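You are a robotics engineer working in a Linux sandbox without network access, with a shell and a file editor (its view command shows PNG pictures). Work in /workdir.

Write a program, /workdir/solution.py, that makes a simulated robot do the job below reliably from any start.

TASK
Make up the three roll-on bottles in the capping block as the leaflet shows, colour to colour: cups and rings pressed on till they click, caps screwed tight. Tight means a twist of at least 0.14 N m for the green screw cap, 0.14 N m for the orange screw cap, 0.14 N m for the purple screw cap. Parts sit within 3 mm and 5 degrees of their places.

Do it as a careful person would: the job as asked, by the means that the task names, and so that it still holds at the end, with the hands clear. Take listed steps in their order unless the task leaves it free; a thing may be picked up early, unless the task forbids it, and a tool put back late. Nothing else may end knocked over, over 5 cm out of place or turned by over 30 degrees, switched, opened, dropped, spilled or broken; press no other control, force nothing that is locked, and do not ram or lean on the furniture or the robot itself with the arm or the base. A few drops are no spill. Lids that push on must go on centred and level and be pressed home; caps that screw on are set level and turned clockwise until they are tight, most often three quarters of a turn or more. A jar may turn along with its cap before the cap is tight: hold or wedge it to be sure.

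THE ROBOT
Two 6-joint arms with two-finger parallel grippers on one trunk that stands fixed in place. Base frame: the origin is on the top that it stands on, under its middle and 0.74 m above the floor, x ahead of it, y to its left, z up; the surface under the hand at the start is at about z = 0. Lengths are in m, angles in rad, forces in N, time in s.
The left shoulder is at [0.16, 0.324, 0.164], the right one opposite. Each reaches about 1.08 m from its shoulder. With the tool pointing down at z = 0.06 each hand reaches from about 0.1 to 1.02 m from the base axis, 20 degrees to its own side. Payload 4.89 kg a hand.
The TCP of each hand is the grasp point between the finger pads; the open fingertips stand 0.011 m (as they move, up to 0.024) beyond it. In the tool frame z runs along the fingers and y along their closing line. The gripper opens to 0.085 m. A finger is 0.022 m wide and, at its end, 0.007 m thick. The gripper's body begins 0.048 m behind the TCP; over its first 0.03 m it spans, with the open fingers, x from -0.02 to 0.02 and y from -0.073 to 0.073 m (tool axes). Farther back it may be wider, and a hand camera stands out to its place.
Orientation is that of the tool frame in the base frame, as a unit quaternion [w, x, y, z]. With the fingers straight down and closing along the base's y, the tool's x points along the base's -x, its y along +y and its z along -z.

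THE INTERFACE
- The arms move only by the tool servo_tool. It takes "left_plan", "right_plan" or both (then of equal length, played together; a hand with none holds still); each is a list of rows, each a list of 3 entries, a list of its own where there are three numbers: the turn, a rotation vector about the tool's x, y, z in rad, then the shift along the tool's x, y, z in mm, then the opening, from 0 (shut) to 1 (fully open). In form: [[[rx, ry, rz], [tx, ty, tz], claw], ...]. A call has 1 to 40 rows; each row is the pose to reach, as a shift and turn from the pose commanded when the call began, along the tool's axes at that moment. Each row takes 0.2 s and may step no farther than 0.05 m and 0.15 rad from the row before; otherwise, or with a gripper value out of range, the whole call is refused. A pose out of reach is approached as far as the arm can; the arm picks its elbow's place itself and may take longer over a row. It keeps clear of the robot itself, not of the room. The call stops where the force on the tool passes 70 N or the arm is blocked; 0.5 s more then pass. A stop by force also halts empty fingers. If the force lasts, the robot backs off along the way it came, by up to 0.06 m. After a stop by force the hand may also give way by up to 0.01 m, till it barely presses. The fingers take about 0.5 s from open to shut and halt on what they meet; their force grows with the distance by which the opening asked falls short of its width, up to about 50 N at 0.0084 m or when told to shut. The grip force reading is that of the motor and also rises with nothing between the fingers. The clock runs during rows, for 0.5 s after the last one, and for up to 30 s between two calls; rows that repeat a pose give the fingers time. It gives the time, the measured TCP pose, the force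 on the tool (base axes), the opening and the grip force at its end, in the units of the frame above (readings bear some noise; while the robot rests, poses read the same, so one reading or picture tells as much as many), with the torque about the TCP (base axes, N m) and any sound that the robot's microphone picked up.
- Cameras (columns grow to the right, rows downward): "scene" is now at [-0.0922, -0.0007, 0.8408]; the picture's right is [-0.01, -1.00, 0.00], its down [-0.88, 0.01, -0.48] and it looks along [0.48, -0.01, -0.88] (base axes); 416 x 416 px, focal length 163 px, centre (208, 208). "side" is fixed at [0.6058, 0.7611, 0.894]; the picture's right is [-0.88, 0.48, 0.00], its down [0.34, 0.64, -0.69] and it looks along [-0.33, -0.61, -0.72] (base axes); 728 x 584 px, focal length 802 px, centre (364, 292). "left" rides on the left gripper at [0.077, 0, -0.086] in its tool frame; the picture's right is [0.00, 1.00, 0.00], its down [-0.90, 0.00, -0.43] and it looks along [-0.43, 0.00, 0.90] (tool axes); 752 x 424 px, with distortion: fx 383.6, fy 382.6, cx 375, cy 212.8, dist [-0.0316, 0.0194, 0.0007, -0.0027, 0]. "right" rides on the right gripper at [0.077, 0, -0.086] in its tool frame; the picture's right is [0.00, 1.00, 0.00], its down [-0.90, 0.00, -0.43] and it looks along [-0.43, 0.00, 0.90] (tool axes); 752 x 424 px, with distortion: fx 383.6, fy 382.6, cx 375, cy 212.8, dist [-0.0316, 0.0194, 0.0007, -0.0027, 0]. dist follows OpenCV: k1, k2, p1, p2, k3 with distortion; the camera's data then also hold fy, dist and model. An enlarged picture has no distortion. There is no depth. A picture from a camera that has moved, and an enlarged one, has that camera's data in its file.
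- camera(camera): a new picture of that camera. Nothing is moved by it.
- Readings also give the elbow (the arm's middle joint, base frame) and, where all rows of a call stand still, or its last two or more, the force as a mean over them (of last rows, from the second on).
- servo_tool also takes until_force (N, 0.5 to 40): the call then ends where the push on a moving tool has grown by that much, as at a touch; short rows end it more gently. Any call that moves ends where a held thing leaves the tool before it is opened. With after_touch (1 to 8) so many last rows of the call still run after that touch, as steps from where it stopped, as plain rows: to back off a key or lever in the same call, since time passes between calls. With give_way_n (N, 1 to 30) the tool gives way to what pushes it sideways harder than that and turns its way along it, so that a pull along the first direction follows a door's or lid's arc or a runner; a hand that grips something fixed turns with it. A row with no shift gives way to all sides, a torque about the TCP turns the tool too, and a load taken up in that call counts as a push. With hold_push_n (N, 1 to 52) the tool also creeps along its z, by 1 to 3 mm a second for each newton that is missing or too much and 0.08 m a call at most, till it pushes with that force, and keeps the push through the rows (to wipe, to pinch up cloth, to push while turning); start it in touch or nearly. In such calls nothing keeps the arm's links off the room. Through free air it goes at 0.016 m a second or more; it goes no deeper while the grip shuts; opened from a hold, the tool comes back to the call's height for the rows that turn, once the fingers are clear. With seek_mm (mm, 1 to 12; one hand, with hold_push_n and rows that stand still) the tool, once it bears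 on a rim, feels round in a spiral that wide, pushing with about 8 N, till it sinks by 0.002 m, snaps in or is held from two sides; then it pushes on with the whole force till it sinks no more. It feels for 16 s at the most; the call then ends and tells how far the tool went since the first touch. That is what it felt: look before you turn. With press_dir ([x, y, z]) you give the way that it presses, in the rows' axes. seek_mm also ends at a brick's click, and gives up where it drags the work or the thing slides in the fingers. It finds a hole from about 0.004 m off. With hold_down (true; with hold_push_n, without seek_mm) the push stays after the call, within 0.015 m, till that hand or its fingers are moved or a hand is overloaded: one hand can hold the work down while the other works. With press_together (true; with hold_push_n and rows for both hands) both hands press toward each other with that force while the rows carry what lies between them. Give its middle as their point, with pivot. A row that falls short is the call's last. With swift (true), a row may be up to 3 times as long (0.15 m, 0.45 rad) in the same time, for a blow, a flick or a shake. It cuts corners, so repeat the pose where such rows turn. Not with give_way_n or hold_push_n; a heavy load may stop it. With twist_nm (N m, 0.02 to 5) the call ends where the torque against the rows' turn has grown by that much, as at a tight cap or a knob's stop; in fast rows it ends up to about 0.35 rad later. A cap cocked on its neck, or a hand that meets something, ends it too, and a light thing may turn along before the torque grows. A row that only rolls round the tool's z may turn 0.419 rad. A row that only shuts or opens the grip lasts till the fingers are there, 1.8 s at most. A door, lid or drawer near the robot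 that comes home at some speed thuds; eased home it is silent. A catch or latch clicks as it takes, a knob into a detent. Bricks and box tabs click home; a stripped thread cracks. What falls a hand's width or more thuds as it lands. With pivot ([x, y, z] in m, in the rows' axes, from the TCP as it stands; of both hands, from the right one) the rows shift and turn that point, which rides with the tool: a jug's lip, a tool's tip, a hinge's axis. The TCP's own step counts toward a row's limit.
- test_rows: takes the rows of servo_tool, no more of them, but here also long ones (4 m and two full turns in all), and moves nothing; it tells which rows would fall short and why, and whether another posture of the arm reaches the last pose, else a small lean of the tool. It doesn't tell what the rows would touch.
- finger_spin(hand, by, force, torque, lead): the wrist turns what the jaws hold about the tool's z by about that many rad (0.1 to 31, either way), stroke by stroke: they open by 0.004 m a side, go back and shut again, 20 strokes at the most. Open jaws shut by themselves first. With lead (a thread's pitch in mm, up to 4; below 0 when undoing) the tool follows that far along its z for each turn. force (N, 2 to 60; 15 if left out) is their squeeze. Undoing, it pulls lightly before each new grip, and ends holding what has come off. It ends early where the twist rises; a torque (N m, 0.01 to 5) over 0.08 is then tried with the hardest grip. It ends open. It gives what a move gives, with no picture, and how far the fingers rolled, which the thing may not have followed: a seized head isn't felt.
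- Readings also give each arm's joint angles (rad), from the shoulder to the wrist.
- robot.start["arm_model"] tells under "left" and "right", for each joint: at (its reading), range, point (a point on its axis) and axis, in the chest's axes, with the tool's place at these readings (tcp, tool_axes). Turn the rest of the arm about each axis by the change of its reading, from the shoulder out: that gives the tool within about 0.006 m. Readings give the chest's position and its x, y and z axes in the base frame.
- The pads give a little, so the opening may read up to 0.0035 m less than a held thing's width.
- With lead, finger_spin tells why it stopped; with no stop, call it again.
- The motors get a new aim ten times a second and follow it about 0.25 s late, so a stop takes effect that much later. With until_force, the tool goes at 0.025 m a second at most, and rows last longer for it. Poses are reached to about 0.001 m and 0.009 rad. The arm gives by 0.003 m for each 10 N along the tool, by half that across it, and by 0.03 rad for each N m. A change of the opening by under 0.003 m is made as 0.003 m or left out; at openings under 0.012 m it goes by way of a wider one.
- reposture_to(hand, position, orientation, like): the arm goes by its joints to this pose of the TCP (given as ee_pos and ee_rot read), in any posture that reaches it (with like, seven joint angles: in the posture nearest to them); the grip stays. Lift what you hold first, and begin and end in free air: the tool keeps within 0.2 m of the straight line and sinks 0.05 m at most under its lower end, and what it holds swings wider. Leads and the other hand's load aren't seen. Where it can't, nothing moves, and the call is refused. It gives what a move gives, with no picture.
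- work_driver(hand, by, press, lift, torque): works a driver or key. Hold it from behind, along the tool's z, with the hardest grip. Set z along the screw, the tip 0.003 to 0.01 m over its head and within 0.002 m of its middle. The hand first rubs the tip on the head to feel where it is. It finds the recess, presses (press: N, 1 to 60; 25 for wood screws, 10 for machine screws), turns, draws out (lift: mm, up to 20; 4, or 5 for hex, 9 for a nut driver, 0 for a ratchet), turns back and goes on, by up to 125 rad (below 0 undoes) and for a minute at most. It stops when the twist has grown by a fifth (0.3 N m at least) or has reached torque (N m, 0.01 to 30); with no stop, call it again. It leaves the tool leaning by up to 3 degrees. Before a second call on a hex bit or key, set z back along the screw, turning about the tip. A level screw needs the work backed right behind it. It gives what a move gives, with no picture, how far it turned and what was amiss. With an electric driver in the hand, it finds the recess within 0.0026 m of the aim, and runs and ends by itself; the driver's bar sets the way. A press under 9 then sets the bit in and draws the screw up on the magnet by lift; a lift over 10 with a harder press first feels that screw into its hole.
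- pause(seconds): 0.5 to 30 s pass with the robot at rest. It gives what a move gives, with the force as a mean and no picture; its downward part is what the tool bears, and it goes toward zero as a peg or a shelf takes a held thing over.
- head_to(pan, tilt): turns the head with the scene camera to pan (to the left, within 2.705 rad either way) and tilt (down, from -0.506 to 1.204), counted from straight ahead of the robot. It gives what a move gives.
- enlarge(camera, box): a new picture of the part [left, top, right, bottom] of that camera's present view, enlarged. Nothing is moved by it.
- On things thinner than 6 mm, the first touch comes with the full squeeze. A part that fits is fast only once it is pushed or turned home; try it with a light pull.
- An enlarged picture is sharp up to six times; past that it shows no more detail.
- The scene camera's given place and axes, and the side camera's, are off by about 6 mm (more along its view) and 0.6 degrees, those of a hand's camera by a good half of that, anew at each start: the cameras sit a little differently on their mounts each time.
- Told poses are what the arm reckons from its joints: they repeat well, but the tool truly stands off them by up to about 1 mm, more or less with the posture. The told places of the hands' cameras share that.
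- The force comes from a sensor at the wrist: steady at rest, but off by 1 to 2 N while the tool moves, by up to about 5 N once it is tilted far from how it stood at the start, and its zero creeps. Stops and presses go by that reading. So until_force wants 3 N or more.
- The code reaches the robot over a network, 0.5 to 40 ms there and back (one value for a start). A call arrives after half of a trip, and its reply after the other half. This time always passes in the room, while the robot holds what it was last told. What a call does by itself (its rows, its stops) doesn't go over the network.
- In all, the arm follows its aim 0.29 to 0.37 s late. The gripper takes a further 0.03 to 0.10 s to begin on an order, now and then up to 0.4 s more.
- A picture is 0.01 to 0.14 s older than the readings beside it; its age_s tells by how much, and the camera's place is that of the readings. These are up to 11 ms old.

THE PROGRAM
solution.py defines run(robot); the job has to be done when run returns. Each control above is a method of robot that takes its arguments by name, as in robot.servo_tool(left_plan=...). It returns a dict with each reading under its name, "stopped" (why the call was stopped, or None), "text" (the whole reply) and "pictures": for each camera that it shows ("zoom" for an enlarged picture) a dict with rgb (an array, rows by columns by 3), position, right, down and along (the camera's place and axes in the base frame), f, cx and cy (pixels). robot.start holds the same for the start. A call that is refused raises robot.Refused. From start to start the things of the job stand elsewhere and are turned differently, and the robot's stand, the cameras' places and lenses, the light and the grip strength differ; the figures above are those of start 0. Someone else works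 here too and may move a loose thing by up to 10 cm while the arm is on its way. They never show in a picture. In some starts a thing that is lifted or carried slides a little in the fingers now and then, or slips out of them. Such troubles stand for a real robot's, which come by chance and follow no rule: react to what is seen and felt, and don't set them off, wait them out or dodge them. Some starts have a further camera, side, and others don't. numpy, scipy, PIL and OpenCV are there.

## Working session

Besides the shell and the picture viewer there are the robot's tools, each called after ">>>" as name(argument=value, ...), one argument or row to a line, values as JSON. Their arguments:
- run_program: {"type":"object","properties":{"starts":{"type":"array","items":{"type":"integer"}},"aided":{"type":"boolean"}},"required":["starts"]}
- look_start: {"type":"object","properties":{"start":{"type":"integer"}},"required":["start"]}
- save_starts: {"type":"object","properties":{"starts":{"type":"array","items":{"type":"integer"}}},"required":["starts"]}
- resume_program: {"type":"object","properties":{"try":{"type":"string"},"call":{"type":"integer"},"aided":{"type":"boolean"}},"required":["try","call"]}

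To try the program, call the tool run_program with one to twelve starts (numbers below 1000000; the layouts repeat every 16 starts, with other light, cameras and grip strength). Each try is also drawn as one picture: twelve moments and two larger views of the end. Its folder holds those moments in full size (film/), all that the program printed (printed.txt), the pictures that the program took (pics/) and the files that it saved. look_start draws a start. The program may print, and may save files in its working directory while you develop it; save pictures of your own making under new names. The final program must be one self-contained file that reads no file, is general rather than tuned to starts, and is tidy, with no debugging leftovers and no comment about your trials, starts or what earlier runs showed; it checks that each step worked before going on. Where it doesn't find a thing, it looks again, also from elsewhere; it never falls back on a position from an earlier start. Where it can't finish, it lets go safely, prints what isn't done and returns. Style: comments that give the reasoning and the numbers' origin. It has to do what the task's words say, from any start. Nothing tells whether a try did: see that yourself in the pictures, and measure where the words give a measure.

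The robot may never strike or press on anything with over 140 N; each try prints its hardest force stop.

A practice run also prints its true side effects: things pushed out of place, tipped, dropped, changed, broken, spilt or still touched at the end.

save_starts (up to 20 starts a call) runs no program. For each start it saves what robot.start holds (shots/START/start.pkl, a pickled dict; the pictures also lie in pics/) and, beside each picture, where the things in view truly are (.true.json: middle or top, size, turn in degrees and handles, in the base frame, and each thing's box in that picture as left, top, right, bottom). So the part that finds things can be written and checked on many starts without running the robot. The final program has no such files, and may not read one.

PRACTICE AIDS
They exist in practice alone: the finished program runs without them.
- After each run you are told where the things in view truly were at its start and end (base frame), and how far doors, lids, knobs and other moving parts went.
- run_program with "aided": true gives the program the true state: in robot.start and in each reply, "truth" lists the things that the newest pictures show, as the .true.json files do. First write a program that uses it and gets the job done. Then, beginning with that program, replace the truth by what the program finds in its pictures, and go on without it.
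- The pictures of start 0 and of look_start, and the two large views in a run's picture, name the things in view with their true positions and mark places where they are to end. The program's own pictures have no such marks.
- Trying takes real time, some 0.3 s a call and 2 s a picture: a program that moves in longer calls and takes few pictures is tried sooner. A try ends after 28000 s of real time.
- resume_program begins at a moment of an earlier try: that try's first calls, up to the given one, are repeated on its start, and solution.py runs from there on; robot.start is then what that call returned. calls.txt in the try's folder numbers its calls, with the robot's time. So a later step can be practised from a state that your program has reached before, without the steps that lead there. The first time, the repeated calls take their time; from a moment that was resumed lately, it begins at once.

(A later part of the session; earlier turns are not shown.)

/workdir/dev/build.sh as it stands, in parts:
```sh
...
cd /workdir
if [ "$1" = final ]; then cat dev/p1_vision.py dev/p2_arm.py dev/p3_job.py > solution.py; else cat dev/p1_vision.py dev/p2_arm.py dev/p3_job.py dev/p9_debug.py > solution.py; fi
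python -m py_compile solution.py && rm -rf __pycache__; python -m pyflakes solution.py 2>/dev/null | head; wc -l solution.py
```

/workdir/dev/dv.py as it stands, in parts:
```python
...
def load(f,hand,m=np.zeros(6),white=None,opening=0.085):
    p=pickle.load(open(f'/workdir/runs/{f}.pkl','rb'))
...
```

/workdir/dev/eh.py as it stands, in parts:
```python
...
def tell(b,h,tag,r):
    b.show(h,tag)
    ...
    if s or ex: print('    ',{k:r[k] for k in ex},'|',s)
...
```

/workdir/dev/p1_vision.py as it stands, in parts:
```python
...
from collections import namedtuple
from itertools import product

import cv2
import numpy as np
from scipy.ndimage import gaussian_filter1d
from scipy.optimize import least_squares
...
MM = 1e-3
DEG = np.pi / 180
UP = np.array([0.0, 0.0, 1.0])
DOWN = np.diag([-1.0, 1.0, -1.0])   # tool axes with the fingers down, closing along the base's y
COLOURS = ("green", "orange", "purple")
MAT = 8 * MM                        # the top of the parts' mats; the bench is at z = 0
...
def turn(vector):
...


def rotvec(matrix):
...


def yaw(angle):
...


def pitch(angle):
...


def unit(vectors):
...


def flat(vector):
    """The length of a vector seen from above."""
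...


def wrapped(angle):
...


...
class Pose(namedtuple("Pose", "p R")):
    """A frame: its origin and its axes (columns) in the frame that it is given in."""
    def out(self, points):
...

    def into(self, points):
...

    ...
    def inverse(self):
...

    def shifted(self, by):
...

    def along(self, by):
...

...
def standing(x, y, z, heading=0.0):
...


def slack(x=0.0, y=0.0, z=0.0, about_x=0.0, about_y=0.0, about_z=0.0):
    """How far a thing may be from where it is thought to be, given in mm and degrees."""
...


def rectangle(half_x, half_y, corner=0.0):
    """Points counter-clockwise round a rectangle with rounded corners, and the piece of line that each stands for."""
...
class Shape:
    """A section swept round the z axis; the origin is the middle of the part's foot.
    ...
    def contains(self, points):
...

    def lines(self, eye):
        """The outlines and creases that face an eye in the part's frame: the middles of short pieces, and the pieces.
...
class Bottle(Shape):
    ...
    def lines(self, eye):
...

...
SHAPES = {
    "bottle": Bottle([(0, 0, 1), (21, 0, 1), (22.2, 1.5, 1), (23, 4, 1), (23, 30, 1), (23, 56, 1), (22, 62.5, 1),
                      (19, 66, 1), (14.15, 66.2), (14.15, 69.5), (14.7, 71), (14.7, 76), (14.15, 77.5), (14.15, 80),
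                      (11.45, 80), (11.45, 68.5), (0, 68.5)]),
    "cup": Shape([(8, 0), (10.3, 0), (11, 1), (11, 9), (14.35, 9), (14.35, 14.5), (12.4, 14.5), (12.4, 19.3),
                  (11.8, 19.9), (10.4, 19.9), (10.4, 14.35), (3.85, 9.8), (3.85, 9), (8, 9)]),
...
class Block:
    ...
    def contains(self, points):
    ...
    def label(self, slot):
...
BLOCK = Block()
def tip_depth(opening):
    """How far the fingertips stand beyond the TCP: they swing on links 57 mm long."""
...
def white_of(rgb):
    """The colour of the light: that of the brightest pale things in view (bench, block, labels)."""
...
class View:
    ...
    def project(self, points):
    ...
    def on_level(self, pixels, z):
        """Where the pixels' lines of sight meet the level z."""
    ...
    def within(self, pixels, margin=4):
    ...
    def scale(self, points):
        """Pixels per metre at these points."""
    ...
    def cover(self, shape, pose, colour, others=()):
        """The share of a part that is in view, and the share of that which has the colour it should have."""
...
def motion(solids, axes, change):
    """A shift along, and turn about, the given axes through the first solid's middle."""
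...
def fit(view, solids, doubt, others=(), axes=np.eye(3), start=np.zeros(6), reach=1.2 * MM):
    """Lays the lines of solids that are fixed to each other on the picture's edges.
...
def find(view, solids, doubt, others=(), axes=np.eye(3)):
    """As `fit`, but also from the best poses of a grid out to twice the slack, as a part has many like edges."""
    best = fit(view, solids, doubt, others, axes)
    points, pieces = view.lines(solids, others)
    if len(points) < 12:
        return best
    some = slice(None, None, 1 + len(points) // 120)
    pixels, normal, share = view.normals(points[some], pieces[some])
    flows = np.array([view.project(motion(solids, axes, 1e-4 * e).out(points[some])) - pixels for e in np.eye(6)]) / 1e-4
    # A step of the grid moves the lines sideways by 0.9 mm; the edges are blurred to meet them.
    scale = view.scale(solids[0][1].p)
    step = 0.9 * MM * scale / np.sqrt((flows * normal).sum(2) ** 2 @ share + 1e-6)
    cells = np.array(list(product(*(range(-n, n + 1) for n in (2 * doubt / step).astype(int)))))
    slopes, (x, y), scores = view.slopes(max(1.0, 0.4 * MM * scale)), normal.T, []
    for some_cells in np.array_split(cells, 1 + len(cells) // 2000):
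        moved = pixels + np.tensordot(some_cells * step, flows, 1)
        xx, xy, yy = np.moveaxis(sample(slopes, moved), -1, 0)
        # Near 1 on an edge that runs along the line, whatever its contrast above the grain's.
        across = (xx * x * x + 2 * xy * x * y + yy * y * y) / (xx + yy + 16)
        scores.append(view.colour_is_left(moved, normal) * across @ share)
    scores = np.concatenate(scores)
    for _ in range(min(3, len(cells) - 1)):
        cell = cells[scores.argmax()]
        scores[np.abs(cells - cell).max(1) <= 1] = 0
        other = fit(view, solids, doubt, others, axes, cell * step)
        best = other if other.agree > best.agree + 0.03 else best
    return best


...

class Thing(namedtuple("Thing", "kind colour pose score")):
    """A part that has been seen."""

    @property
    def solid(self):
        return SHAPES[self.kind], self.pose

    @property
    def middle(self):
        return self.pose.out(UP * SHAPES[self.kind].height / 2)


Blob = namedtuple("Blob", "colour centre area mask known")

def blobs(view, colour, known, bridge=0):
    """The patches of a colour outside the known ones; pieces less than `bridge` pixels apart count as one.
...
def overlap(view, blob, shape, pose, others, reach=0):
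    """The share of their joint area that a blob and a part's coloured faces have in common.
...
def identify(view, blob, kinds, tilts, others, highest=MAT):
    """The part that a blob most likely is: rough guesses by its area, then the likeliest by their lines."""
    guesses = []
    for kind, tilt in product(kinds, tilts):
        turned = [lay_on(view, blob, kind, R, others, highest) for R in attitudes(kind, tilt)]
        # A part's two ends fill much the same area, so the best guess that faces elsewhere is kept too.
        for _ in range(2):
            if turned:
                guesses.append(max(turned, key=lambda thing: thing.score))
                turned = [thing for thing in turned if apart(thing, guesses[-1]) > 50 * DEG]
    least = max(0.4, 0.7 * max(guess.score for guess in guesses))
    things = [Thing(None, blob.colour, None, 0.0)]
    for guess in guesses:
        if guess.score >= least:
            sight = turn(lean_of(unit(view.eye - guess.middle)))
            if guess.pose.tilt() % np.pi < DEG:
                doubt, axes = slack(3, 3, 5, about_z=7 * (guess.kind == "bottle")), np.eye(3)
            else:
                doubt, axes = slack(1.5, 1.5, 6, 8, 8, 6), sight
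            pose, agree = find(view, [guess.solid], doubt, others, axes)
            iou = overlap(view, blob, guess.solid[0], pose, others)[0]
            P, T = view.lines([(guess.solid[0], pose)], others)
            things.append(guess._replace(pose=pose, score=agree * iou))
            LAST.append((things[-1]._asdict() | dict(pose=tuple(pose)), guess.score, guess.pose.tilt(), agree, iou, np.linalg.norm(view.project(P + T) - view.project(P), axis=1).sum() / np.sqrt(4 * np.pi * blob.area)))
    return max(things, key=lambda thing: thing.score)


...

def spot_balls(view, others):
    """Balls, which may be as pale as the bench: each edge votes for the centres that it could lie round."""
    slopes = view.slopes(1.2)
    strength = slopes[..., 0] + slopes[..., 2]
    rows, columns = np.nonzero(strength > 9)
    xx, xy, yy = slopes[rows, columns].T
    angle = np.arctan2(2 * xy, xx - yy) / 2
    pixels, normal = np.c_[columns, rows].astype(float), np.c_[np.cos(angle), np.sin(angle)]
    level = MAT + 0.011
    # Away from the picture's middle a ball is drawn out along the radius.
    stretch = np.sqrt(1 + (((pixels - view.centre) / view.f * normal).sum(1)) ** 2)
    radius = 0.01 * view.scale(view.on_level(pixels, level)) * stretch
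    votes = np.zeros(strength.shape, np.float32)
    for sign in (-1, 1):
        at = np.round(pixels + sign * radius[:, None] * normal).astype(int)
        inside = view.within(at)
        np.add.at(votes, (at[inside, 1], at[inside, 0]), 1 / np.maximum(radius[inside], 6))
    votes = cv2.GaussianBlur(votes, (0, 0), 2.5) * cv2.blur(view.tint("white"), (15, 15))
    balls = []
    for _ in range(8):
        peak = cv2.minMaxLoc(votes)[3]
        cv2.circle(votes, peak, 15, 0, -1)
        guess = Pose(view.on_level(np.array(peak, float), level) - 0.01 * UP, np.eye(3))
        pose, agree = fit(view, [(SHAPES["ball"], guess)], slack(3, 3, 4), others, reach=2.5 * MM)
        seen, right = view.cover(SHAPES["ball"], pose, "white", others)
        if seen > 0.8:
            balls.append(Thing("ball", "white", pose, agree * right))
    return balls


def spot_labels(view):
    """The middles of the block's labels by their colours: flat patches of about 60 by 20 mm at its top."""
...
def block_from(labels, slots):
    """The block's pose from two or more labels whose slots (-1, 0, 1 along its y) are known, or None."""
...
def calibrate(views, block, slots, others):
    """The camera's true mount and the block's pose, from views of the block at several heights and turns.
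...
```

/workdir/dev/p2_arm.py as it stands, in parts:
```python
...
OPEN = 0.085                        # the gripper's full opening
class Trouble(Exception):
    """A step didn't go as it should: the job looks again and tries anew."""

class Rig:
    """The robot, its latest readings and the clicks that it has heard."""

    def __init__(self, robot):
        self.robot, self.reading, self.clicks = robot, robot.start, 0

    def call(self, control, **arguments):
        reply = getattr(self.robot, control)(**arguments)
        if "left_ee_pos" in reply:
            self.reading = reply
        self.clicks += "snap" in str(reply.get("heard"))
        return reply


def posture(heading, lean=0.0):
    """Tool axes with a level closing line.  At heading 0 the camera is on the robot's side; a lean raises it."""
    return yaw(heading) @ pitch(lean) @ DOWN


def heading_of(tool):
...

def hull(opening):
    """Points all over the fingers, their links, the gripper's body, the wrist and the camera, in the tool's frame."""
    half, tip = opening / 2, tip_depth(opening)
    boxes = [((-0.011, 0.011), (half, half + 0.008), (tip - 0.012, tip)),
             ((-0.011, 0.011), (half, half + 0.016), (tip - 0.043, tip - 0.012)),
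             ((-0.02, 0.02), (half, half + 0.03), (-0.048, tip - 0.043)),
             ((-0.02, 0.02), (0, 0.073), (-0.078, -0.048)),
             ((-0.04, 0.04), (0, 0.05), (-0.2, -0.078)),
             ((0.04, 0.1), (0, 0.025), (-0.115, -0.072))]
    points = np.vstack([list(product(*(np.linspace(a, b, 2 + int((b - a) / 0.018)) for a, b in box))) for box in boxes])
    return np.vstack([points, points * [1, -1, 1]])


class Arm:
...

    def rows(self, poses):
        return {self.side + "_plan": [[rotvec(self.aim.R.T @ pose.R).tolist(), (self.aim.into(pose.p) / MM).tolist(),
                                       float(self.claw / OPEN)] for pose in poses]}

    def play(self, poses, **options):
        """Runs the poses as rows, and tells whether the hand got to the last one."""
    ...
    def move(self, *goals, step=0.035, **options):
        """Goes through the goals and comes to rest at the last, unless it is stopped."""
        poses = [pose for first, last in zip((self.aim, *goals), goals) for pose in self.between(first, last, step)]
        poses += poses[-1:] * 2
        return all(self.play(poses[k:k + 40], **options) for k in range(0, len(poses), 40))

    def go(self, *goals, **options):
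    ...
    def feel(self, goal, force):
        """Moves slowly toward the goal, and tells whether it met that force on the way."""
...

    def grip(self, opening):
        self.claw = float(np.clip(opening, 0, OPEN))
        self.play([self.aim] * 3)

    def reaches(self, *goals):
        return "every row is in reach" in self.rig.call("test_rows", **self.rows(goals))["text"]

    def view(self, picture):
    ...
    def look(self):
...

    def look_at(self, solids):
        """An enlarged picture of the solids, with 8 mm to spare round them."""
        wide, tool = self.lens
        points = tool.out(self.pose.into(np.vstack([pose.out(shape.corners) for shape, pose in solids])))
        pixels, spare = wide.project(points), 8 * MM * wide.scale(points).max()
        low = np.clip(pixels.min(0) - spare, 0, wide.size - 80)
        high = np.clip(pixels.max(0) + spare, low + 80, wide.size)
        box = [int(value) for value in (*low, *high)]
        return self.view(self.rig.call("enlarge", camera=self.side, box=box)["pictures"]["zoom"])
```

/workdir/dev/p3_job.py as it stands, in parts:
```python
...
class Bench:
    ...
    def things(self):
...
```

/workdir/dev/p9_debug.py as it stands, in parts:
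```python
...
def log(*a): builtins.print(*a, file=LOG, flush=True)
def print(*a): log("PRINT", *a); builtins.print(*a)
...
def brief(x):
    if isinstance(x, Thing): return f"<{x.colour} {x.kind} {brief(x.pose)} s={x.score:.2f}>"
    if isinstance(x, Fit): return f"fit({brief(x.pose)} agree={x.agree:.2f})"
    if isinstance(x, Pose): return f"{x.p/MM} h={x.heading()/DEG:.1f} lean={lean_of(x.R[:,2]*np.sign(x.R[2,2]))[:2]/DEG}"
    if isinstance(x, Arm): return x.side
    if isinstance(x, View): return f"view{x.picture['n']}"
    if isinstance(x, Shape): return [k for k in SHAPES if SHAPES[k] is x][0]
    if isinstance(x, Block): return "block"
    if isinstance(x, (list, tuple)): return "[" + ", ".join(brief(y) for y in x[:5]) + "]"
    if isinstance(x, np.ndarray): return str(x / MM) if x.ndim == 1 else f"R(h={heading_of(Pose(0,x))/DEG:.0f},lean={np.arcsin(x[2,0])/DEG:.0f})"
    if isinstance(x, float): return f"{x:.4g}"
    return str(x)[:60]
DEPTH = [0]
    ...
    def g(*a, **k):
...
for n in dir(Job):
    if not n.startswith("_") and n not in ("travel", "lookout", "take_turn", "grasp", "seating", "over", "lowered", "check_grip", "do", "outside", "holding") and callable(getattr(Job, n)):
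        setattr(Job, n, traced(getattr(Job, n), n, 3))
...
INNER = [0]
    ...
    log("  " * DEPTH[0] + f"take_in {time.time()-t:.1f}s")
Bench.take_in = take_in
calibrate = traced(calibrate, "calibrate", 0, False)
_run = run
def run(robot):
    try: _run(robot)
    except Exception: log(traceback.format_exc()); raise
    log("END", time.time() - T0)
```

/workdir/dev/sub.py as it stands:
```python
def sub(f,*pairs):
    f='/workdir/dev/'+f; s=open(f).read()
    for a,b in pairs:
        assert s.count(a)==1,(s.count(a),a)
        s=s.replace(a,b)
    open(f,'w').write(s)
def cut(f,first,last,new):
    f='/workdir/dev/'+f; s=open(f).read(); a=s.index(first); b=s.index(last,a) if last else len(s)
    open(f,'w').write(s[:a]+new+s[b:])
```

View /workdir/view/a.png

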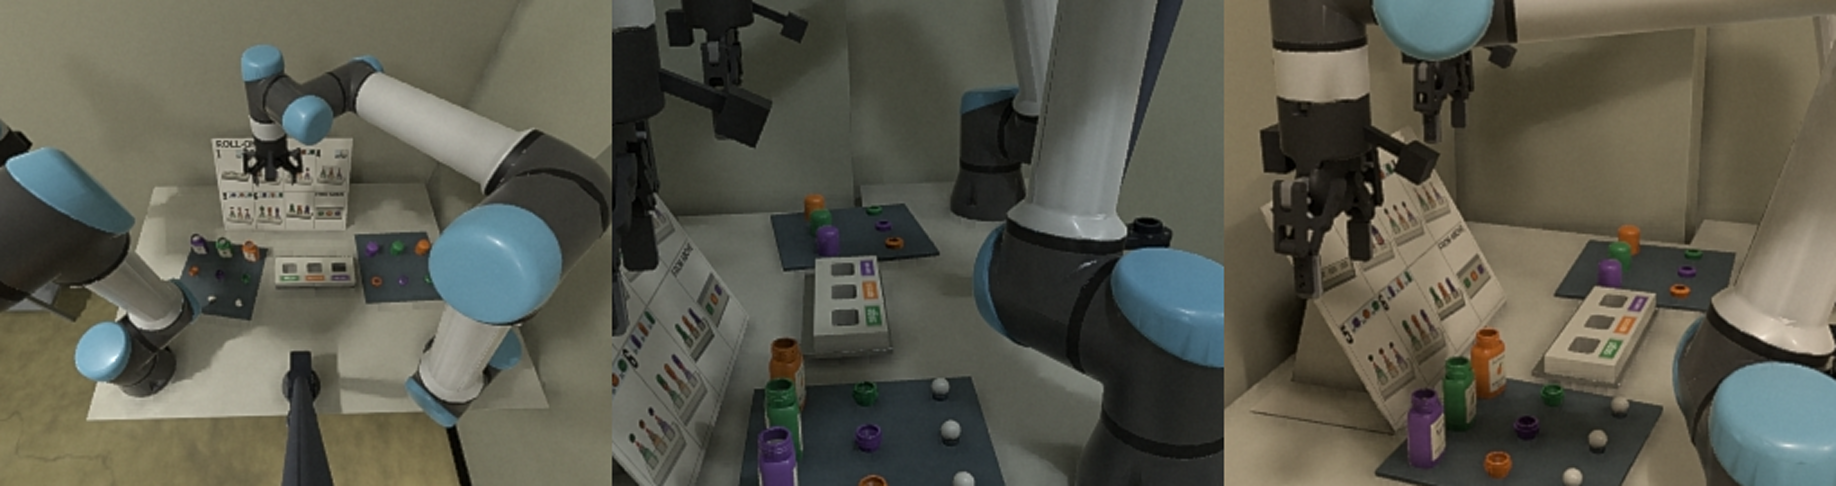

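```bash
cd /workdir && for d in runs/019_*; do grep -n -B4 "'stopped'" $d/log.txt | grep -v truth | cut -c1-230 | sed "s|^|$(basename $d) |" | head -14; done | head -60; grep -c "calibrate() ->" runs/018_*/log.txt | tr '\n' ' '; grep -h PRINT runs/01[68]_*/log.txt | sort | uniq -c
```

```text
019_start16 132-      find view51 ['bottle'] -> fit([345.1  26.6  86.1] h=-0.3 lean=[-0.3  0.4] agree=0.61) moved [ 0.3 -0.6 -0.5] [0.5s]
019_start16 133-    see_stack(view51, green, [[bottle, [345.1  26.6  86.1] h=-0.3 lean=[-0.3  0.4]]])
019_start16 134-      find view51 ['block'] -> fit([344.9 -50.7  -0.1] h=-0.1 lean=[0. 0.] agree=0.98) moved [-0.3 -0.2 -0.1] [0.4s]
019_start16 135-    #52 l t=112/169 n=5 [344.8  28.6 121. ] h=-0 l=-0 j7=0.65 F=[-0.2, -0.2, -0.2] Tz=0.03 op=44.9 g=16.1  
019_start16 136:    #53 l t=117/175 n=23 [344.8  28.6  82.9] h=-0 l=-0 j7=0.65 F=[0.3, 0.6, 1.3] Tz=0.02 op=44.9 g=16.3 {'until_force': 5} {'stopped': "stopped in row 22 (left hand): the force on the tool changed by as much as was asked; the 
019_start16 --
019_start16 219-      find view68 ['bottle'] -> fit([344.6 -51.1  85.4] h=-0.4 lean=[-0.2  0.3] agree=0.67) moved [-0.5 -0.5 -0.7] [0.6s]
019_start16 220-    see_stack(view68, orange, [[bottle, [344.6 -51.1  85.4] h=-0.4 lean=[-0.2  0.3]]])
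019_start16 221-      find view68 ['block'] -> fit([345.4 -50.5  -0.1] h=-0.1 lean=[0. 0.] agree=0.98) moved [0.4 0.2 0. ] [0.4s]
019_start16 222-    #69 l t=141/206 n=5 [345.  -49.7 120.6] h=-0 l=-0 j7=0.78 F=[-0.3, 0.4, -0.4] Tz=0.02 op=44.9 g=16.5  
019_start16 223:    #70 l t=146/213 n=23 [346.  -49.8  82.5] h=-0 l=-0 j7=0.77 F=[0.2, 0.0, 0.5] Tz=0.01 op=44.9 g=15.9 {'until_force': 5} {'stopped': "stopped in row 23 (left hand): the force on the tool changed by as much as was asked; the 
019_start16 --
019_start16 306-      find view85 ['bottle'] -> fit([ 344.5 -128.7   85. ] h=-0.1 lean=[-0.1  0.2] agree=0.68) moved [-0.3 -0.4 -0.7] [0.6s]
019_start16 307-    see_stack(view85, purple, [[bottle, [ 344.5 -128.7   85. ] h=-0.1 lean=[-0.1  0.2]]])
019_start17 140-      find view57 ['bottle'] -> fit([344.8  28.7  85.5] h=-0.1 lean=[-0.6  0.1] agree=0.59) moved [ 0.1  0.2 -0.5] [0.5s]
019_start17 141-    see_stack(view57, green, [[bottle, [344.8  28.7  85.5] h=-0.1 lean=[-0.6  0.1]]])
019_start17 142-      find view57 ['block'] -> fit([345.2 -49.4   0. ] h=-0.0 lean=[0. 0.] agree=0.99) moved [-0.  -0.3  0. ] [0.3s]
019_start17 143-    #58 l t=127/187 n=5 [345.2  28.6 120.3] h=0 l=-0 j7=0.67 F=[-0.2, 0.1, -0.3] Tz=0.01 op=44.8 g=18.7  
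019_start17 144:    #59 l t=131/193 n=23 [345.6  27.9  82.9] h=0 l=-0 j7=0.67 F=[-0.4, 0.2, 0.4] Tz=0.0 op=44.8 g=18.0 {'until_force': 5} {'stopped': "stopped in row 22 (left hand): the force on the tool changed by as much as was asked; the c
019_start17 --
019_start17 227-      find view74 ['bottle'] -> fit([345.  -49.5  83. ] h=0.1 lean=[-0.3  0.1] agree=0.68) moved [ 0.4  0.3 -3.2] [0.7s]
019_start17 228-    see_stack(view74, orange, [[bottle, [345.  -49.5  83. ] h=0.1 lean=[-0.3  0.1]]])
019_start17 229-      find view74 ['block'] -> fit([345.4 -49.3   0.1] h=-0.0 lean=[0. 0.] agree=0.99) moved [0.3 0.1 0.1] [0.5s]
019_start17 230-    #75 l t=155/225 n=5 [345.1 -49.3 122.3] h=0 l=-0 j7=0.79 F=[-0.5, -0.1, -0.5] Tz=0.01 op=44.8 g=14.9  
019_start17 231:    #76 l t=160/231 n=23 [345.6 -49.3  84.4] h=0 l=-0 j7=0.78 F=[0.0, 0.4, 0.6] Tz=0.0 op=44.8 g=14.2 {'until_force': 5} {'stopped': "stopped in row 22 (left hand): the force on the tool changed by as much as was asked; the co
019_start17 --
019_start17 314-      find view91 ['bottle'] -> fit([ 349.5 -126.5   83.8] h=-0.1 lean=[ 0.7 -6.3] agree=0.42) moved [ 4.9  0.6 -1.4] [0.7s]
019_start17 315-    see_stack(view91, purple, [[bottle, [ 349.5 -126.5   83.8] h=-0.1 lean=[ 0.7 -6.3]]])
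019_start19 948-#221 r t=406/496 n=6 [ 388.8 -358.   128.4] h=75 l=35 j7=-1.07 F=[-1.0, -1.0, 0.2] Tz=0.04 op=35.9 g=18.7  
019_start19 949-#222 r t=408/496 n=5 [ 383.9 -322.2  128.7] h=75 l=35 j7=-0.97 F=[-0.6, -1.1, 0.3] Tz=0.02 op=53.3 g=0.0  
019_start19 950-#223 r t=411/498 n=0 [ 383.9 -322.3  128.7] h=75 l=35 j7=-0.97 F=[-0.9, -1.0, 0.4] Tz=0.04 op=53.3 g=0.1 {'seconds': 3} 
019_start19 951-#224 r t=413/498 n=4 [ 384.  -322.5  168.3] h=75 l=35 j7=-0.97 F=[-0.5, -0.6, -0.1] Tz=0.0 op=53.3 g=0.1  
019_start19 952:#225 r t=416/500 n=19 [ 385.8 -328.9  289.9] h=35 l=24 j7=-0.54 F=[0.1, -0.4, 0.0] Tz=-0.03 op=53.3 g=0.0  {'stopped': 'stopped in row 13 (right hand): the arm was blocked (forearm on something outside); the commanded pose is 
019_start23 132-      find view51 ['bottle'] -> fit([349.2  27.1  83.7] h=0.0 lean=[0.  0.2] agree=0.60) moved [ 0.4 -0.3 -1.3] [0.6s]
019_start23 133-    see_stack(view51, green, [[bottle, [349.2  27.1  83.7] h=0.0 lean=[0.  0.2]]])
019_start23 134-      find view51 ['block'] -> fit([343.9 -50.5  -0. ] h=-0.1 lean=[0. 0.] agree=0.99) moved [-0.2 -0.1 -0. ] [0.4s]
019_start23 135-    #52 l t=113/175 n=5 [343.8  28.1 121.4] h=0 l=5 j7=0.64 F=[-0.3, 0.5, -0.6] Tz=0.02 op=44.8 g=16.6  
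019_start23 136:    #53 l t=118/181 n=23 [344.3  27.9  83.4] h=0 l=5 j7=0.64 F=[-0.3, -0.1, 0.8] Tz=0.01 op=44.8 g=16.0 {'until_force': 5} {'stopped': "stopped in row 21 (left hand): the force on the tool changed by as much as was asked; the 
019_start23 --
019_start23 219-      find view68 ['bottle'] -> fit([343.6 -51.4  86.1] h=-0.2 lean=[-0.6  0.1] agree=0.67) moved [-0.  -0.5 -0.7] [1.2s]
019_start23 220-    see_stack(view68, orange, [[bottle, [343.6 -51.4  86.1] h=-0.2 lean=[-0.6  0.1]]])
019_start23 221-      find view68 ['block'] -> fit([344.1 -50.5  -0. ] h=-0.1 lean=[0. 0.] agree=0.99) moved [0.2 0.1 0. ] [0.5s]
019_start23 222-    #69 l t=142/213 n=5 [344.2 -50.2 121.1] h=-0 l=-0 j7=0.78 F=[-0.5, 0.0, -0.2] Tz=0.01 op=44.8 g=15.0  
019_start23 223:    #70 l t=147/219 n=23 [344.6 -50.3  83. ] h=-0 l=-0 j7=0.78 F=[-0.1, 0.6, 0.7] Tz=0.01 op=44.8 g=15.7 {'until_force': 5} {'stopped': "stopped in row 22 (left hand): the force on the tool changed by as much as was asked; the
019_start23 --
019_start23 306-      find view85 ['bottle'] -> fit([ 344.4 -128.2   84.5] h=-0.3 lean=[-0.1  0.3] agree=0.66) moved [ 0.5 -0.1 -0.6] [0.7s]
019_start23 307-    see_stack(view85, purple, [[bottle, [ 344.4 -128.2   84.5] h=-0.3 lean=[-0.1  0.3]]])
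019_start25 140-      find view57 ['bottle'] -> fit([348.7  28.2  84.4] h=-0.1 lean=[-0.2  0.3] agree=0.61) moved [-0.9 -0.4 -0.9] [0.6s]
019_start25 141-    see_stack(view57, green, [[bottle, [348.7  28.2  84.4] h=-0.1 lean=[-0.2  0.3]]])
019_start25 142-      find view57 ['block'] -> fit([345.2 -49.8  -0.1] h=0.1 lean=[0. 0.] agree=0.99) moved [-0.3  0.  -0.1] [0.5s]
019_start25 143-    #58 l t=134/192 n=5 [344.6  28.2 121.1] h=0 l=5 j7=0.64 F=[-0.2, -0.2, -0.7] Tz=0.01 op=44.8 g=17.7  
019_start25 144:    #59 l t=139/198 n=23 [345.   28.   83.4] h=0 l=5 j7=0.64 F=[0.0, 0.0, 0.9] Tz=0.01 op=44.8 g=17.4 {'until_force': 5} {'stopped': "stopped in row 22 (left hand): the force on the tool changed by as much as was asked; the co
019_start25 --
019_start25 227-      find view74 ['bottle'] -> fit([344.9 -50.   85.7] h=0.3 lean=[-0.4  0.6] agree=0.65) moved [ 0.3 -0.5 -0.8] [1.6s]
019_start25 228-    see_stack(view74, orange, [[bottle, [344.9 -50.   85.7] h=0.3 lean=[-0.4  0.6]]])
019_start25 229-      find view74 ['block'] -> fit([345.5 -50.   -0.1] h=0.1 lean=[0. 0.] agree=0.98) moved [ 0.3 -0.2 -0. ] [1.1s]
019_start25 230-    #75 l t=163/232 n=5 [345.  -49.2 120.3] h=0 l=-0 j7=0.78 F=[-0.5, -0.1, -0.4] Tz=0.01 op=44.8 g=17.4  
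019_start25 231:    #76 l t=168/238 n=23 [345.5 -49.3  82.1] h=0 l=-0 j7=0.78 F=[-0.4, 0.2, 0.8] Tz=0.0 op=44.8 g=17.8 {'until_force': 5} {'stopped': "stopped in row 22 (left hand): the force on the tool changed by as much as was asked; the c
019_start25 --
019_start25 314-      find view91 ['bottle'] -> fit([ 346.4 -128.3   84.9] h=0.5 lean=[-0.2  0.4] agree=0.64) moved [ 0.5 -0.4 -0.9] [0.7s]
runs/018_start1/log.txt:2 runs/018_start10/log.txt:2 runs/018_start11/log.txt:2 runs/018_start12/log.txt:2 runs/018_start13/log.txt:2 runs/018_start14/log.txt:2 runs/018_start4/log.txt:2 runs/018_start5/log.txt:2 runs/018_start6/log.txt:0 runs/018_start7/log.txt:2 runs/018_start8/log.txt:2 runs/018_start9/log.txt:2       3 PRINT Not done: it doesn't come tight
      1 PRINT Not done: still held
      1 PRINT Not done: the block isn't to be seen
      1 PRINT Not done: the left hand was stopped on its way
      5 PRINT green bottle: it doesn't go in
      1 PRINT green bottle: it has been moved
      3 PRINT green bottle: it isn't to be seen
      1 PRINT green bottle: the left hand was stopped on its way
      3 PRINT green cap: it doesn't come tight
      1 PRINT orange bottle: the left hand was stopped on its way
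      1 PRINT orange cup: it isn't where it was
      5 PRINT purple bottle: it isn't to be seen
```

```bash
cd /workdir/dev && cp p3_job.py p3_v018.py && cp p2_arm.py p2_v018.py
python - <<'E'
from sub import *
cut('p1_vision.py',"            pose, agree = find(view, [guess.solid], doubt, others, axes)\n            iou","def spot_balls",
'''            shape = SHAPES[guess.kind]
            pose, agree = find(view, [guess.solid], doubt, others, axes)
            # Any round shape fits a blob's outline, so a guess counts for more the more line it accounts for.
            points, pieces = view.lines([(shape, pose)], others)
            length = np.linalg.norm(view.project(points + pieces) - view.project(points), axis=1).sum()
            agree *= np.sqrt(length / np.sqrt(4 * np.pi * blob.area))
            things.append(guess._replace(pose=pose, score=agree * overlap(view, blob, shape, pose, others)[0]))
    return max(things, key=lambda thing: thing.score)


''')
cut('p1_vision.py','class Thing(','Blob = namedtuple','''class Thing(namedtuple("Thing", "kind colour pose score sure", defaults=(1.0, True))):
    """A part that has been seen.  It isn't `sure` while it may have fallen over and has had no close look."""

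    @property
    def solid(self):
        return SHAPES[self.kind], self.pose

    @property
    def middle(self):
        return self.pose.out(UP * SHAPES[self.kind].height / 2)

    @property
    def corners(self):
        return self.pose.out(SHAPES[self.kind].corners)

    def resting(self, view, level):
        """The part moved along its line of sight, which a picture tells least well, till it rests on the level."""
        sight = view.eye - self.middle
        return self._replace(pose=self.pose.shifted(sight * (level - self.corners[:, 2].min()) / sight[2]))


''')
sub('p1_vision.py',("""    flows = np.array([view.project(motion(solids, axes, 1e-4 * e).out(points[some])) - pixels for e in np.eye(6)]) / 1e-4
""","""    flows = 1e4 * (np.array([view.project(motion(solids, axes, 1e-4 * e).out(points[some])) for e in np.eye(6)]) - pixels)
"""))
cut('p2_arm.py','    def call(self, control','def posture','''    def call(self, control, **arguments):
        try:
            reply = getattr(self.robot, control)(**arguments)
        except self.robot.Refused as refusal:
            raise Trouble(f"{control} was refused: {refusal}") from refusal
        if "left_ee_pos" in reply:
            self.reading = reply
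        self.clicks += "snap" in str(reply.get("heard"))
        return reply


''')
cut('p2_arm.py','def hull(','    def rows(','''def lean_in(tool):
    return float(np.arctan2(tool.R[2, 0], -tool.R[2, 2]))


@lru_cache
def hull(opening):
    """Points all over the fingers, their links, the gripper's body, the flange and the camera, in the tool's frame."""
    half, tip = opening / 2, tip_depth(opening)
    boxes = [((-0.011, 0.011), (half, half + 0.008), (tip - 0.012, tip)),
             ((-0.011, 0.011), (half, half + 0.016), (tip - 0.043, tip - 0.012)),
             ((-0.02, 0.02), (half, half + 0.03), (-0.048, tip - 0.043)),
             ((-0.02, 0.02), (0, 0.073), (-0.078, -0.048)),
             ((-0.04, 0.04), (0, 0.05), (-0.29, -0.078)),
             ((0.04, 0.1), (0, 0.025), (-0.115, -0.072))]
    points = np.vstack([list(product(*(np.linspace(a, b, 2 + int((b - a) / 0.018)) for a, b in box))) for box in boxes])
    return np.vstack([points, points * [1, -1, 1]])


class Arm:
    """One arm with its gripper and its camera."""
    # From the arm model: TCP to wrist, wrist to the joint at the forearm's end, and its offset from the arm's plane.
    WRIST, LINK, OFFSET = 0.242, 0.1, 0.133
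    ROLL = 2.85                     # of the last joint's 3.05 rad either way, this much is used

    def __init__(self, rig, side):
        self.rig, self.side = rig, side
        self.sign = 1 if side == "left" else -1
        start = rig.robot.start
        self.base = start["chest position"] + np.array(start["arm_model"][side]["point"][0]) @ start["chest axes"]
        self.mount, self.white = np.zeros(6), np.ones(3)
        self.claw = min(self.read("opening"), OPEN)
        # Rows count from the commanded pose, which isn't told: `aim` is the reckoning of it.
        self.aim, self.free_moves = self.pose, 1
        self.lens = None

    def read(self, name):
        return self.rig.reading[f"{self.side}_{name}"]

    @property
    def pose(self):
        axes = Rotation.from_quat(np.roll(self.read("ee_rot"), -1)).as_matrix()
        return Pose(np.array(self.read("ee_pos"), float), axes)

    def bearing(self, tool):
        """The direction of the arm's plane at a tool pose; an upright tool at that heading is in mid roll."""
        wrist = tool.along(-self.WRIST).p - self.base
        return np.arctan2(wrist[1], wrist[0]) + self.sign * np.arcsin(min(1.0, self.OFFSET / flat(wrist)))

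    def link(self, tool):
        """The direction from the joint at the forearm's end to the wrist, and that joint's axis, to the left."""
        axis = yaw(self.bearing(tool))[:, 1]
        return unit(np.cross(tool.R[:, 2], axis)), axis

    def roll(self, tool):
        x, y, _ = self.link(tool)[0] @ tool.R
        return np.arctan2(-y, -x)

    def bulk(self, tool, opening):
        """Points all over the hand and the housing at the forearm's end, which is 0.09 m thick and 0.24 m long."""
        link, axis = self.link(tool)
        joint = tool.along(-self.WRIST).p - self.LINK * link
        rim = 0.045 * np.array([link, -link, np.cross(link, axis), np.cross(axis, link)])
        housing = joint + rim + np.linspace(-0.053, 0.187, 9)[:, None, None] * self.sign * axis
        return np.vstack([tool.out(hull(opening)), housing.reshape(-1, 3)])

    def between(self, first, last, step):
        """Poses along a straight line; the heading goes the way round that the wrist can roll."""
        a, b = (self.bearing(tool) + self.roll(tool) for tool in (first, last))
        a, b = a + wrapped(heading_of(first) - a), b + wrapped(heading_of(last) - b)
        level = yaw(-a) @ first.R
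        swing = rotvec(level.T @ yaw(-b) @ last.R)
        count = 1 + int(max(np.linalg.norm(last.p - first.p) / step, (abs(b - a) + np.linalg.norm(swing)) / 0.14))
        return [Pose(first.p + u * (last.p - first.p), yaw(a + u * (b - a)) @ level @ turn(u * swing))
                for u in np.arange(1, count + 1) / count]

    def through(self, goals, step):
        return [pose for first, last in zip((self.aim, *goals), goals) for pose in self.between(first, last, step)]

''')
sub('p2_arm.py',("""        poses = [pose for first, last in zip((self.aim, *goals), goals) for pose in self.between(first, last, step)]
        poses += poses[-1:] * 2
""","""        poses = self.through(goals, step) + [goals[-1]] * 2
"""),
("""    def look_at(self, solids):
        \"\"\"An enlarged picture of the solids, with 8 mm to spare round them.\"\"\"
        wide, tool = self.lens
        points = tool.out(self.pose.into(np.vstack([pose.out(shape.corners) for shape, pose in solids])))
        pixels, spare = wide.project(points), 8 * MM * wide.scale(points).max()
""","""    def look_at(self, things, spare=8 * MM):
        \"\"\"An enlarged picture of the things.  The last wide picture tells where in the camera's field they are.\"\"\"
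        wide, tool = self.lens
        points = tool.out(self.pose.into(np.vstack([thing.corners for thing in things])))
        pixels, spare = wide.project(points), spare * wide.scale(points).max()
"""))
sub('p1_vision.py',("from itertools import product\n","from functools import lru_cache\nfrom itertools import product\n"))
E
sed -n 1,200p e20.py | grep -n -i -E "hover|look_at|enlarge|spare|box" | head; python - <<'E'
import sys; sys.path.insert(0,'/workdir/dev')
src=open('/workdir/dev/p1_vision.py').read()+open('/workdir/dev/p2_arm.py').read()
exec(src)
import pickle
class R: start=pickle.load(open('/workdir/shots/0/start.pkl','rb'))
a=Arm(Rig(R),'right')
for p,h,l in (((.3888,-.358,.128),75,35),((.3858,-.3289,.29),35,24),((.345,-.05,.1),0,0),((.345,-.05,.1),100,0)):
    t=Pose(np.array(p),posture(h*DEG,l*DEG)); print(a.roll(t), lean_in(t)/DEG, a.bulk(t,.05)[:,1].min(), len(a.bulk(t,.05)))
E
```

```text
39:                    ns.append(arm.look_at([(Shape([(0, 0), (50, 0), (50, 1), (0, 1)] if kind == "bottle" else [(0, 0), (30, 0), (30, 1), (0, 1)]), Pose(np.array(seen["centre"]), np.eye(3)))]).picture["n"])
1.0622837015948356 35.0 -0.4314164414550128 1056
0.5345147705192062 24.0 -0.46419504646603793 1056
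-0.6256830064314132 0.0 -0.28649473733880904 1056
1.1196462455629164 0.0 -0.28649473733880904 1056
```

```bash
cd /workdir/dev && python - <<'E'
from sub import *
sub('p2_arm.py',("def between(self, first, last, step):","def between(self, first, last, step, angle=0.14):"),
("(abs(b - a) + np.linalg.norm(swing)) / 0.14))","(abs(b - a) + np.linalg.norm(swing)) / angle))"),
("""    def through(self, goals, step):
        return [pose for first, last in zip((self.aim, *goals), goals) for pose in self.between(first, last, step)]
""","""    def through(self, goals, *steps):
        return [pose for first, last in zip((self.aim, *goals), goals) for pose in self.between(first, last, *steps)]
"""),
("""        return "every row is in reach" in self.rig.call("test_rows", **self.rows(goals))["text"]""",
"""        return "every row is in reach" in self.rig.call("test_rows", **self.rows(self.through(goals, 1.0, 1.5)))["text"]"""),
("""class Rig:""",'''class Lost(Trouble):
    """A part isn't to be found anywhere, so trying anew is of no use."""


class Rig:'''))
sub('p1_vision.py',("from scipy.ndimage import gaussian_filter1d","from scipy.ndimage import gaussian_filter1d, maximum_filter1d"),
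("def spot_balls(view, others):","def spot_balls(view, others, level):"),
("    level = MAT + 0.011\n","    level += 0.011\n"),
('''    def resting(self, view, level):''','''    @property
    def fallen(self):
        """Up to 25 degrees off upright, as on a mat's edge, a part can still be gripped as if it stood."""
        return self.pose.tilt() > 25 * DEG

    @property
    def facing(self):
        """The heading that a tool must have (or the opposite one) to grip it; None where any will do."""
        x, y, z = self.pose.R[:, 2]
        if abs(z) < np.cos(25 * DEG):
            return float(np.arctan2(y, x))
        return self.pose.heading() if self.kind == "bottle" else None

    def resting(self, view, level):'''))
E
cat > p3_job.py <<'E'


# ---------------------------------------------------------------- what is where

# For each kind of part, in the leaflet's order (in mm):
#   width  where it is gripped;  tip  the fingertips' height over its foot there;
#   seat   the height of its foot over the bottle's when it is home;
#   proud  how much higher it rests before it is pressed or screwed home;
#   rim    the height of what it can come down on if it is off centre;
#   sunk   it is well in once its foot is lower than this;
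#   press  the opening at which both fingertips bear on its top, if it has to click.
Kind = namedtuple("Kind", "width tip seat proud rim sunk press")
KINDS = {name: Kind(*np.array(row) * MM) for name, row in {
    "bottle": (44.8, 46, 0, 0, 22, 5, 0),
    "cup": (28.5, 5.5, 71, 1, 80, 77, 16),
    "ball": (20, 4, 81, 0, 91, 90, 0),
    "ring": (29.2, 1.2, 86, 1, 95, 88.7, 18.5),
    "cap": (35.9, 14, 66, 6, 92, 76, 0)}.items()}
COLOURED = [kind for kind in KINDS if kind != "ball"]
TILTS = range(0, 181, 30)


def pillars(solids):
    """Upright cylinders (x, y, radius, top) that enclose the solids."""
    result = []
    for shape, pose in solids:
        if shape is BLOCK:
            grid = product(*(np.linspace(-half + 0.014, half - 0.014, 2 + int(half / 0.015)) for half in BLOCK.HALF))
            result += [(*pose.out(np.array([x, y, 0]))[:2], 0.02, BLOCK.height) for x, y in grid]
        else:
            corners, middle = pose.out(shape.corners), pose.out(UP * shape.height / 2)[:2]
            radii, heights = np.linalg.norm(corners[:, :2] - middle, axis=1), corners[:, 2]
            shoulder = np.interp(0.85, (0, 1), (heights.min(), heights.max()))
            result += [(*middle, radii.max(), shoulder), (*middle, radii[heights > shoulder].max(), heights.max())]
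    return np.reshape(result, (-1, 4))


def lacking(points, posts, margin):
    """How much higher the points would have to be to clear the pillars by the margin."""
    near = np.linalg.norm(points[:, None, :2] - posts[:, :2], axis=2) < posts[:, 2] + margin
    return np.max(posts[:, 3] + margin - points[:, 2:], where=near, initial=-1.0)


class Bench:
    """What is known of the block, the parts that are fitted in it and the loose ones."""

    def __init__(self):
        self.block, self.slots, self.loose = None, {}, []
        self.fitted = {colour: {} for colour in COLOURS}    # kind: the height of its foot over the bottle's
        self.seats = {}             # each bottle's pose in the block's frame
        self.centre = None          # where the block stood at first: the mats lie on both sides of it
        self.room = None            # after the first survey: how far ahead and to the right the bench is free

    def pocket(self, colour):
        return self.block @ standing(0, self.slots[colour] * BLOCK.PITCH, BLOCK.FLOOR)

    def bottle(self, colour):
        return self.block @ self.seats[colour] if self.fitted[colour] else self.pocket(colour)

    def stack(self, colour):
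        return [Thing(kind, "white" if kind == "ball" else colour, self.bottle(colour).along(height))
                for kind, height in self.fitted[colour].items()]

    def seat(self, kind, colour):
        if kind == "bottle":
            self.seats[colour] = self.block.inverse() @ self.pocket(colour)
        self.fitted[colour][kind] = KINDS[kind].seat + KINDS[kind].proud

    def things(self):
        return self.loose + [thing for colour in COLOURS for thing in self.stack(colour)]

    def solids(self, thing=None, colour=None):
        """All solids but that loose thing and that colour's stack."""
        things = [other for other in self.loose if other is not thing]
        things += [other for each in COLOURS if each != colour for other in self.stack(each)]
        return [other.solid for other in things] + ([(BLOCK, self.block)] if self.block else [])

    def forget(self, thing):
        self.loose = [other for other in self.loose if other is not thing]

    def matching(self, kind, colour):
        """The loose part of that kind for that bottle, or None; of balls, the one nearest to the block."""
        things = [thing for thing in self.loose if thing.kind == kind and thing.colour in (colour, "white")]
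        return min(things, key=lambda thing: flat(thing.middle - self.block.p), default=None)

    def missing(self, kind, colour):
        if kind == "ball":
            return sum(thing.kind == "ball" for thing in self.things()) < len(COLOURS)
        return kind not in self.fitted[colour] and not self.matching(kind, colour)

    def recognise(self, view, colour, kinds, tilts):
        """The parts that would account for the patches of a colour that the known things don't."""
        outlines = [thing.corners for thing in self.things() if thing.colour == colour]
        outlines.append(self.block.out(BLOCK.label(self.slots[colour]) + rectangle(0.011, 0.032)[0]))
        known = np.zeros(view.rgb.shape[:2], np.uint8)
        for points in outlines:
            if view.within(view.project(points)).any():
                cv2.fillConvexPoly(known, cv2.convexHull(np.round(view.project(points)).astype(np.int32)), 1)
        things = []
        for blob in blobs(view, colour, cv2.dilate(known, np.ones((7, 7), np.uint8))):
            places = np.array([view.on_level(blob.centre, z) for z in (BLOCK.height, 0.1)])
            on_block = BLOCK.contains(self.block.into(places) * [1, 1, 0]).any()
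            # Beyond the room, colours are the leaflet's pictures.
            if not self.room or places[0, 0] < self.room[0] + 0.04:
                things.append(identify(view, blob, kinds, tilts, self.solids(), 0.11 if on_block else 0.012))
        return things

    def take_in(self, view):
        """Forgets the loose parts that a wide picture shows to be gone, and adds those that are missing.

        At first all parts stand on their mats.  Later a missing one may lie anyhow, which takes a close look to tell.
        """
        for thing in self.loose:
            seen, right = view.cover(*thing.solid, thing.colour, self.solids(thing))
            if seen > 0.5 and right < 0.5:
                self.forget(thing)
        found = []
        for colour in COLOURS:
            wanted = [kind for kind in COLOURED if self.missing(kind, colour)]
            if wanted and self.room:
                things = self.recognise(view, colour, wanted, TILTS)
                found += [thing._replace(sure=False) for thing in things if thing.score > 0.3]
            elif wanted:
                things = self.recognise(view, colour, COLOURED, [0])
                found += [thing.resting(view, MAT) for thing in things if thing.score > 0.5]
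        for level in (MAT, BLOCK.height)[:2 if self.room else 1] if self.missing("ball", "white") else ():
            found += [ball for ball in spot_balls(view, self.solids(), level) if ball.score > 0.8]
        for thing in sorted(found, key=lambda thing: -thing.score):
            twice = thing.kind == "ball" and any(np.linalg.norm(thing.middle - other.middle) < 0.018
                                                 for other in self.things())
            if self.missing(thing.kind, thing.colour) and not twice:
                self.loose.append(thing)

    def follow_block(self, view):
        """The block is loose too: if its labels show that it has been moved, the bottles in it have gone along."""
        block = block_from(spot_labels(view), self.slots)
        if block and np.linalg.norm(block.out(BLOCK.label(1)) - self.block.out(BLOCK.label(1))) > 4 * MM:
            self.block = block


# ---------------------------------------------------------------- the job

HOVER = 0.06        # backed off by this, the camera sees the goal past the fingers and past what they hold
GAP = 16 * MM       # the fingers open by this much more than a part's width
SQUEEZE = 3 * MM    # asking for this much less than the width grips with about 19 N, which dents nothing
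TIGHT = 0.21        # N m: half as much again as the 0.14 asked for, to allow for the thread's and the sensor's share
TUMBLE = 55 * DEG   # the lean for turning a part over: after a quarter turn back the camera still clears the bench


def width_of(thing, R):
    """A bottle that lies on its narrow side has to be gripped by its broad faces."""
    across = thing.kind == "bottle" and abs(thing.pose.R[:, 0] @ R[:, 1]) > 0.7
    return KINDS[thing.kind].width * (Shape.FLATTEN if across else 1)


def grasp(thing, R):
    """The tool's pose, with axes R, for gripping a part.  The pads' ends are 22 mm wide.

    Their corner nearest to the part's far end stays `tip` short of that end.  If the part stands and the tool leans,
    that corner is 4 mm past the part's axis, so the pads hold as much of its height as they can.  If it has fallen,
    the other corner is 11.5 mm past its axis, which is clear of the bench for the thinnest part.
    """
    axis, end = thing.pose.R[:, 2], thing.pose.p
    if axis @ R[:, 2] > 0.2:
        axis, end = -axis, thing.pose.out(UP * SHAPES[thing.kind].height)
    sine, cosine = abs(axis @ R[:, 0]), abs(axis @ R[:, 2])
    past = 11.5 - 11 * cosine if thing.fallen else 7 * cosine * min(sine / 0.3, 1)
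    onward = np.cross(axis, R[:, 1]) * np.sign(axis @ R[:, 0]) * min(sine / 0.1, 1)
    tips = end + axis * (KINDS[thing.kind].tip + 11 * MM * sine) + past * MM * onward
    return Pose(tips, R).along(-tip_depth(width_of(thing, R)))


class Job:
    def __init__(self, robot):
        self.rig, self.bench = Rig(robot), Bench()
        self.left, self.right = Arm(self.rig, "left"), Arm(self.rig, "right")
        self.arm = self.right       # the arm at work
        self.held = None            # the part in its hand, with its pose in the tool's frame
        self.clicks = 0             # how many clicks had been heard before the present part

    # ---- getting about

    def travel(self, arm, goal):
        """Goes to the goal 15 mm clear of everything: high if the hand is empty, else low, in case the part falls."""
        posts, path = pillars(self.bench.solids()), [arm.aim, *arm.between(arm.aim, goal, 0.03)]
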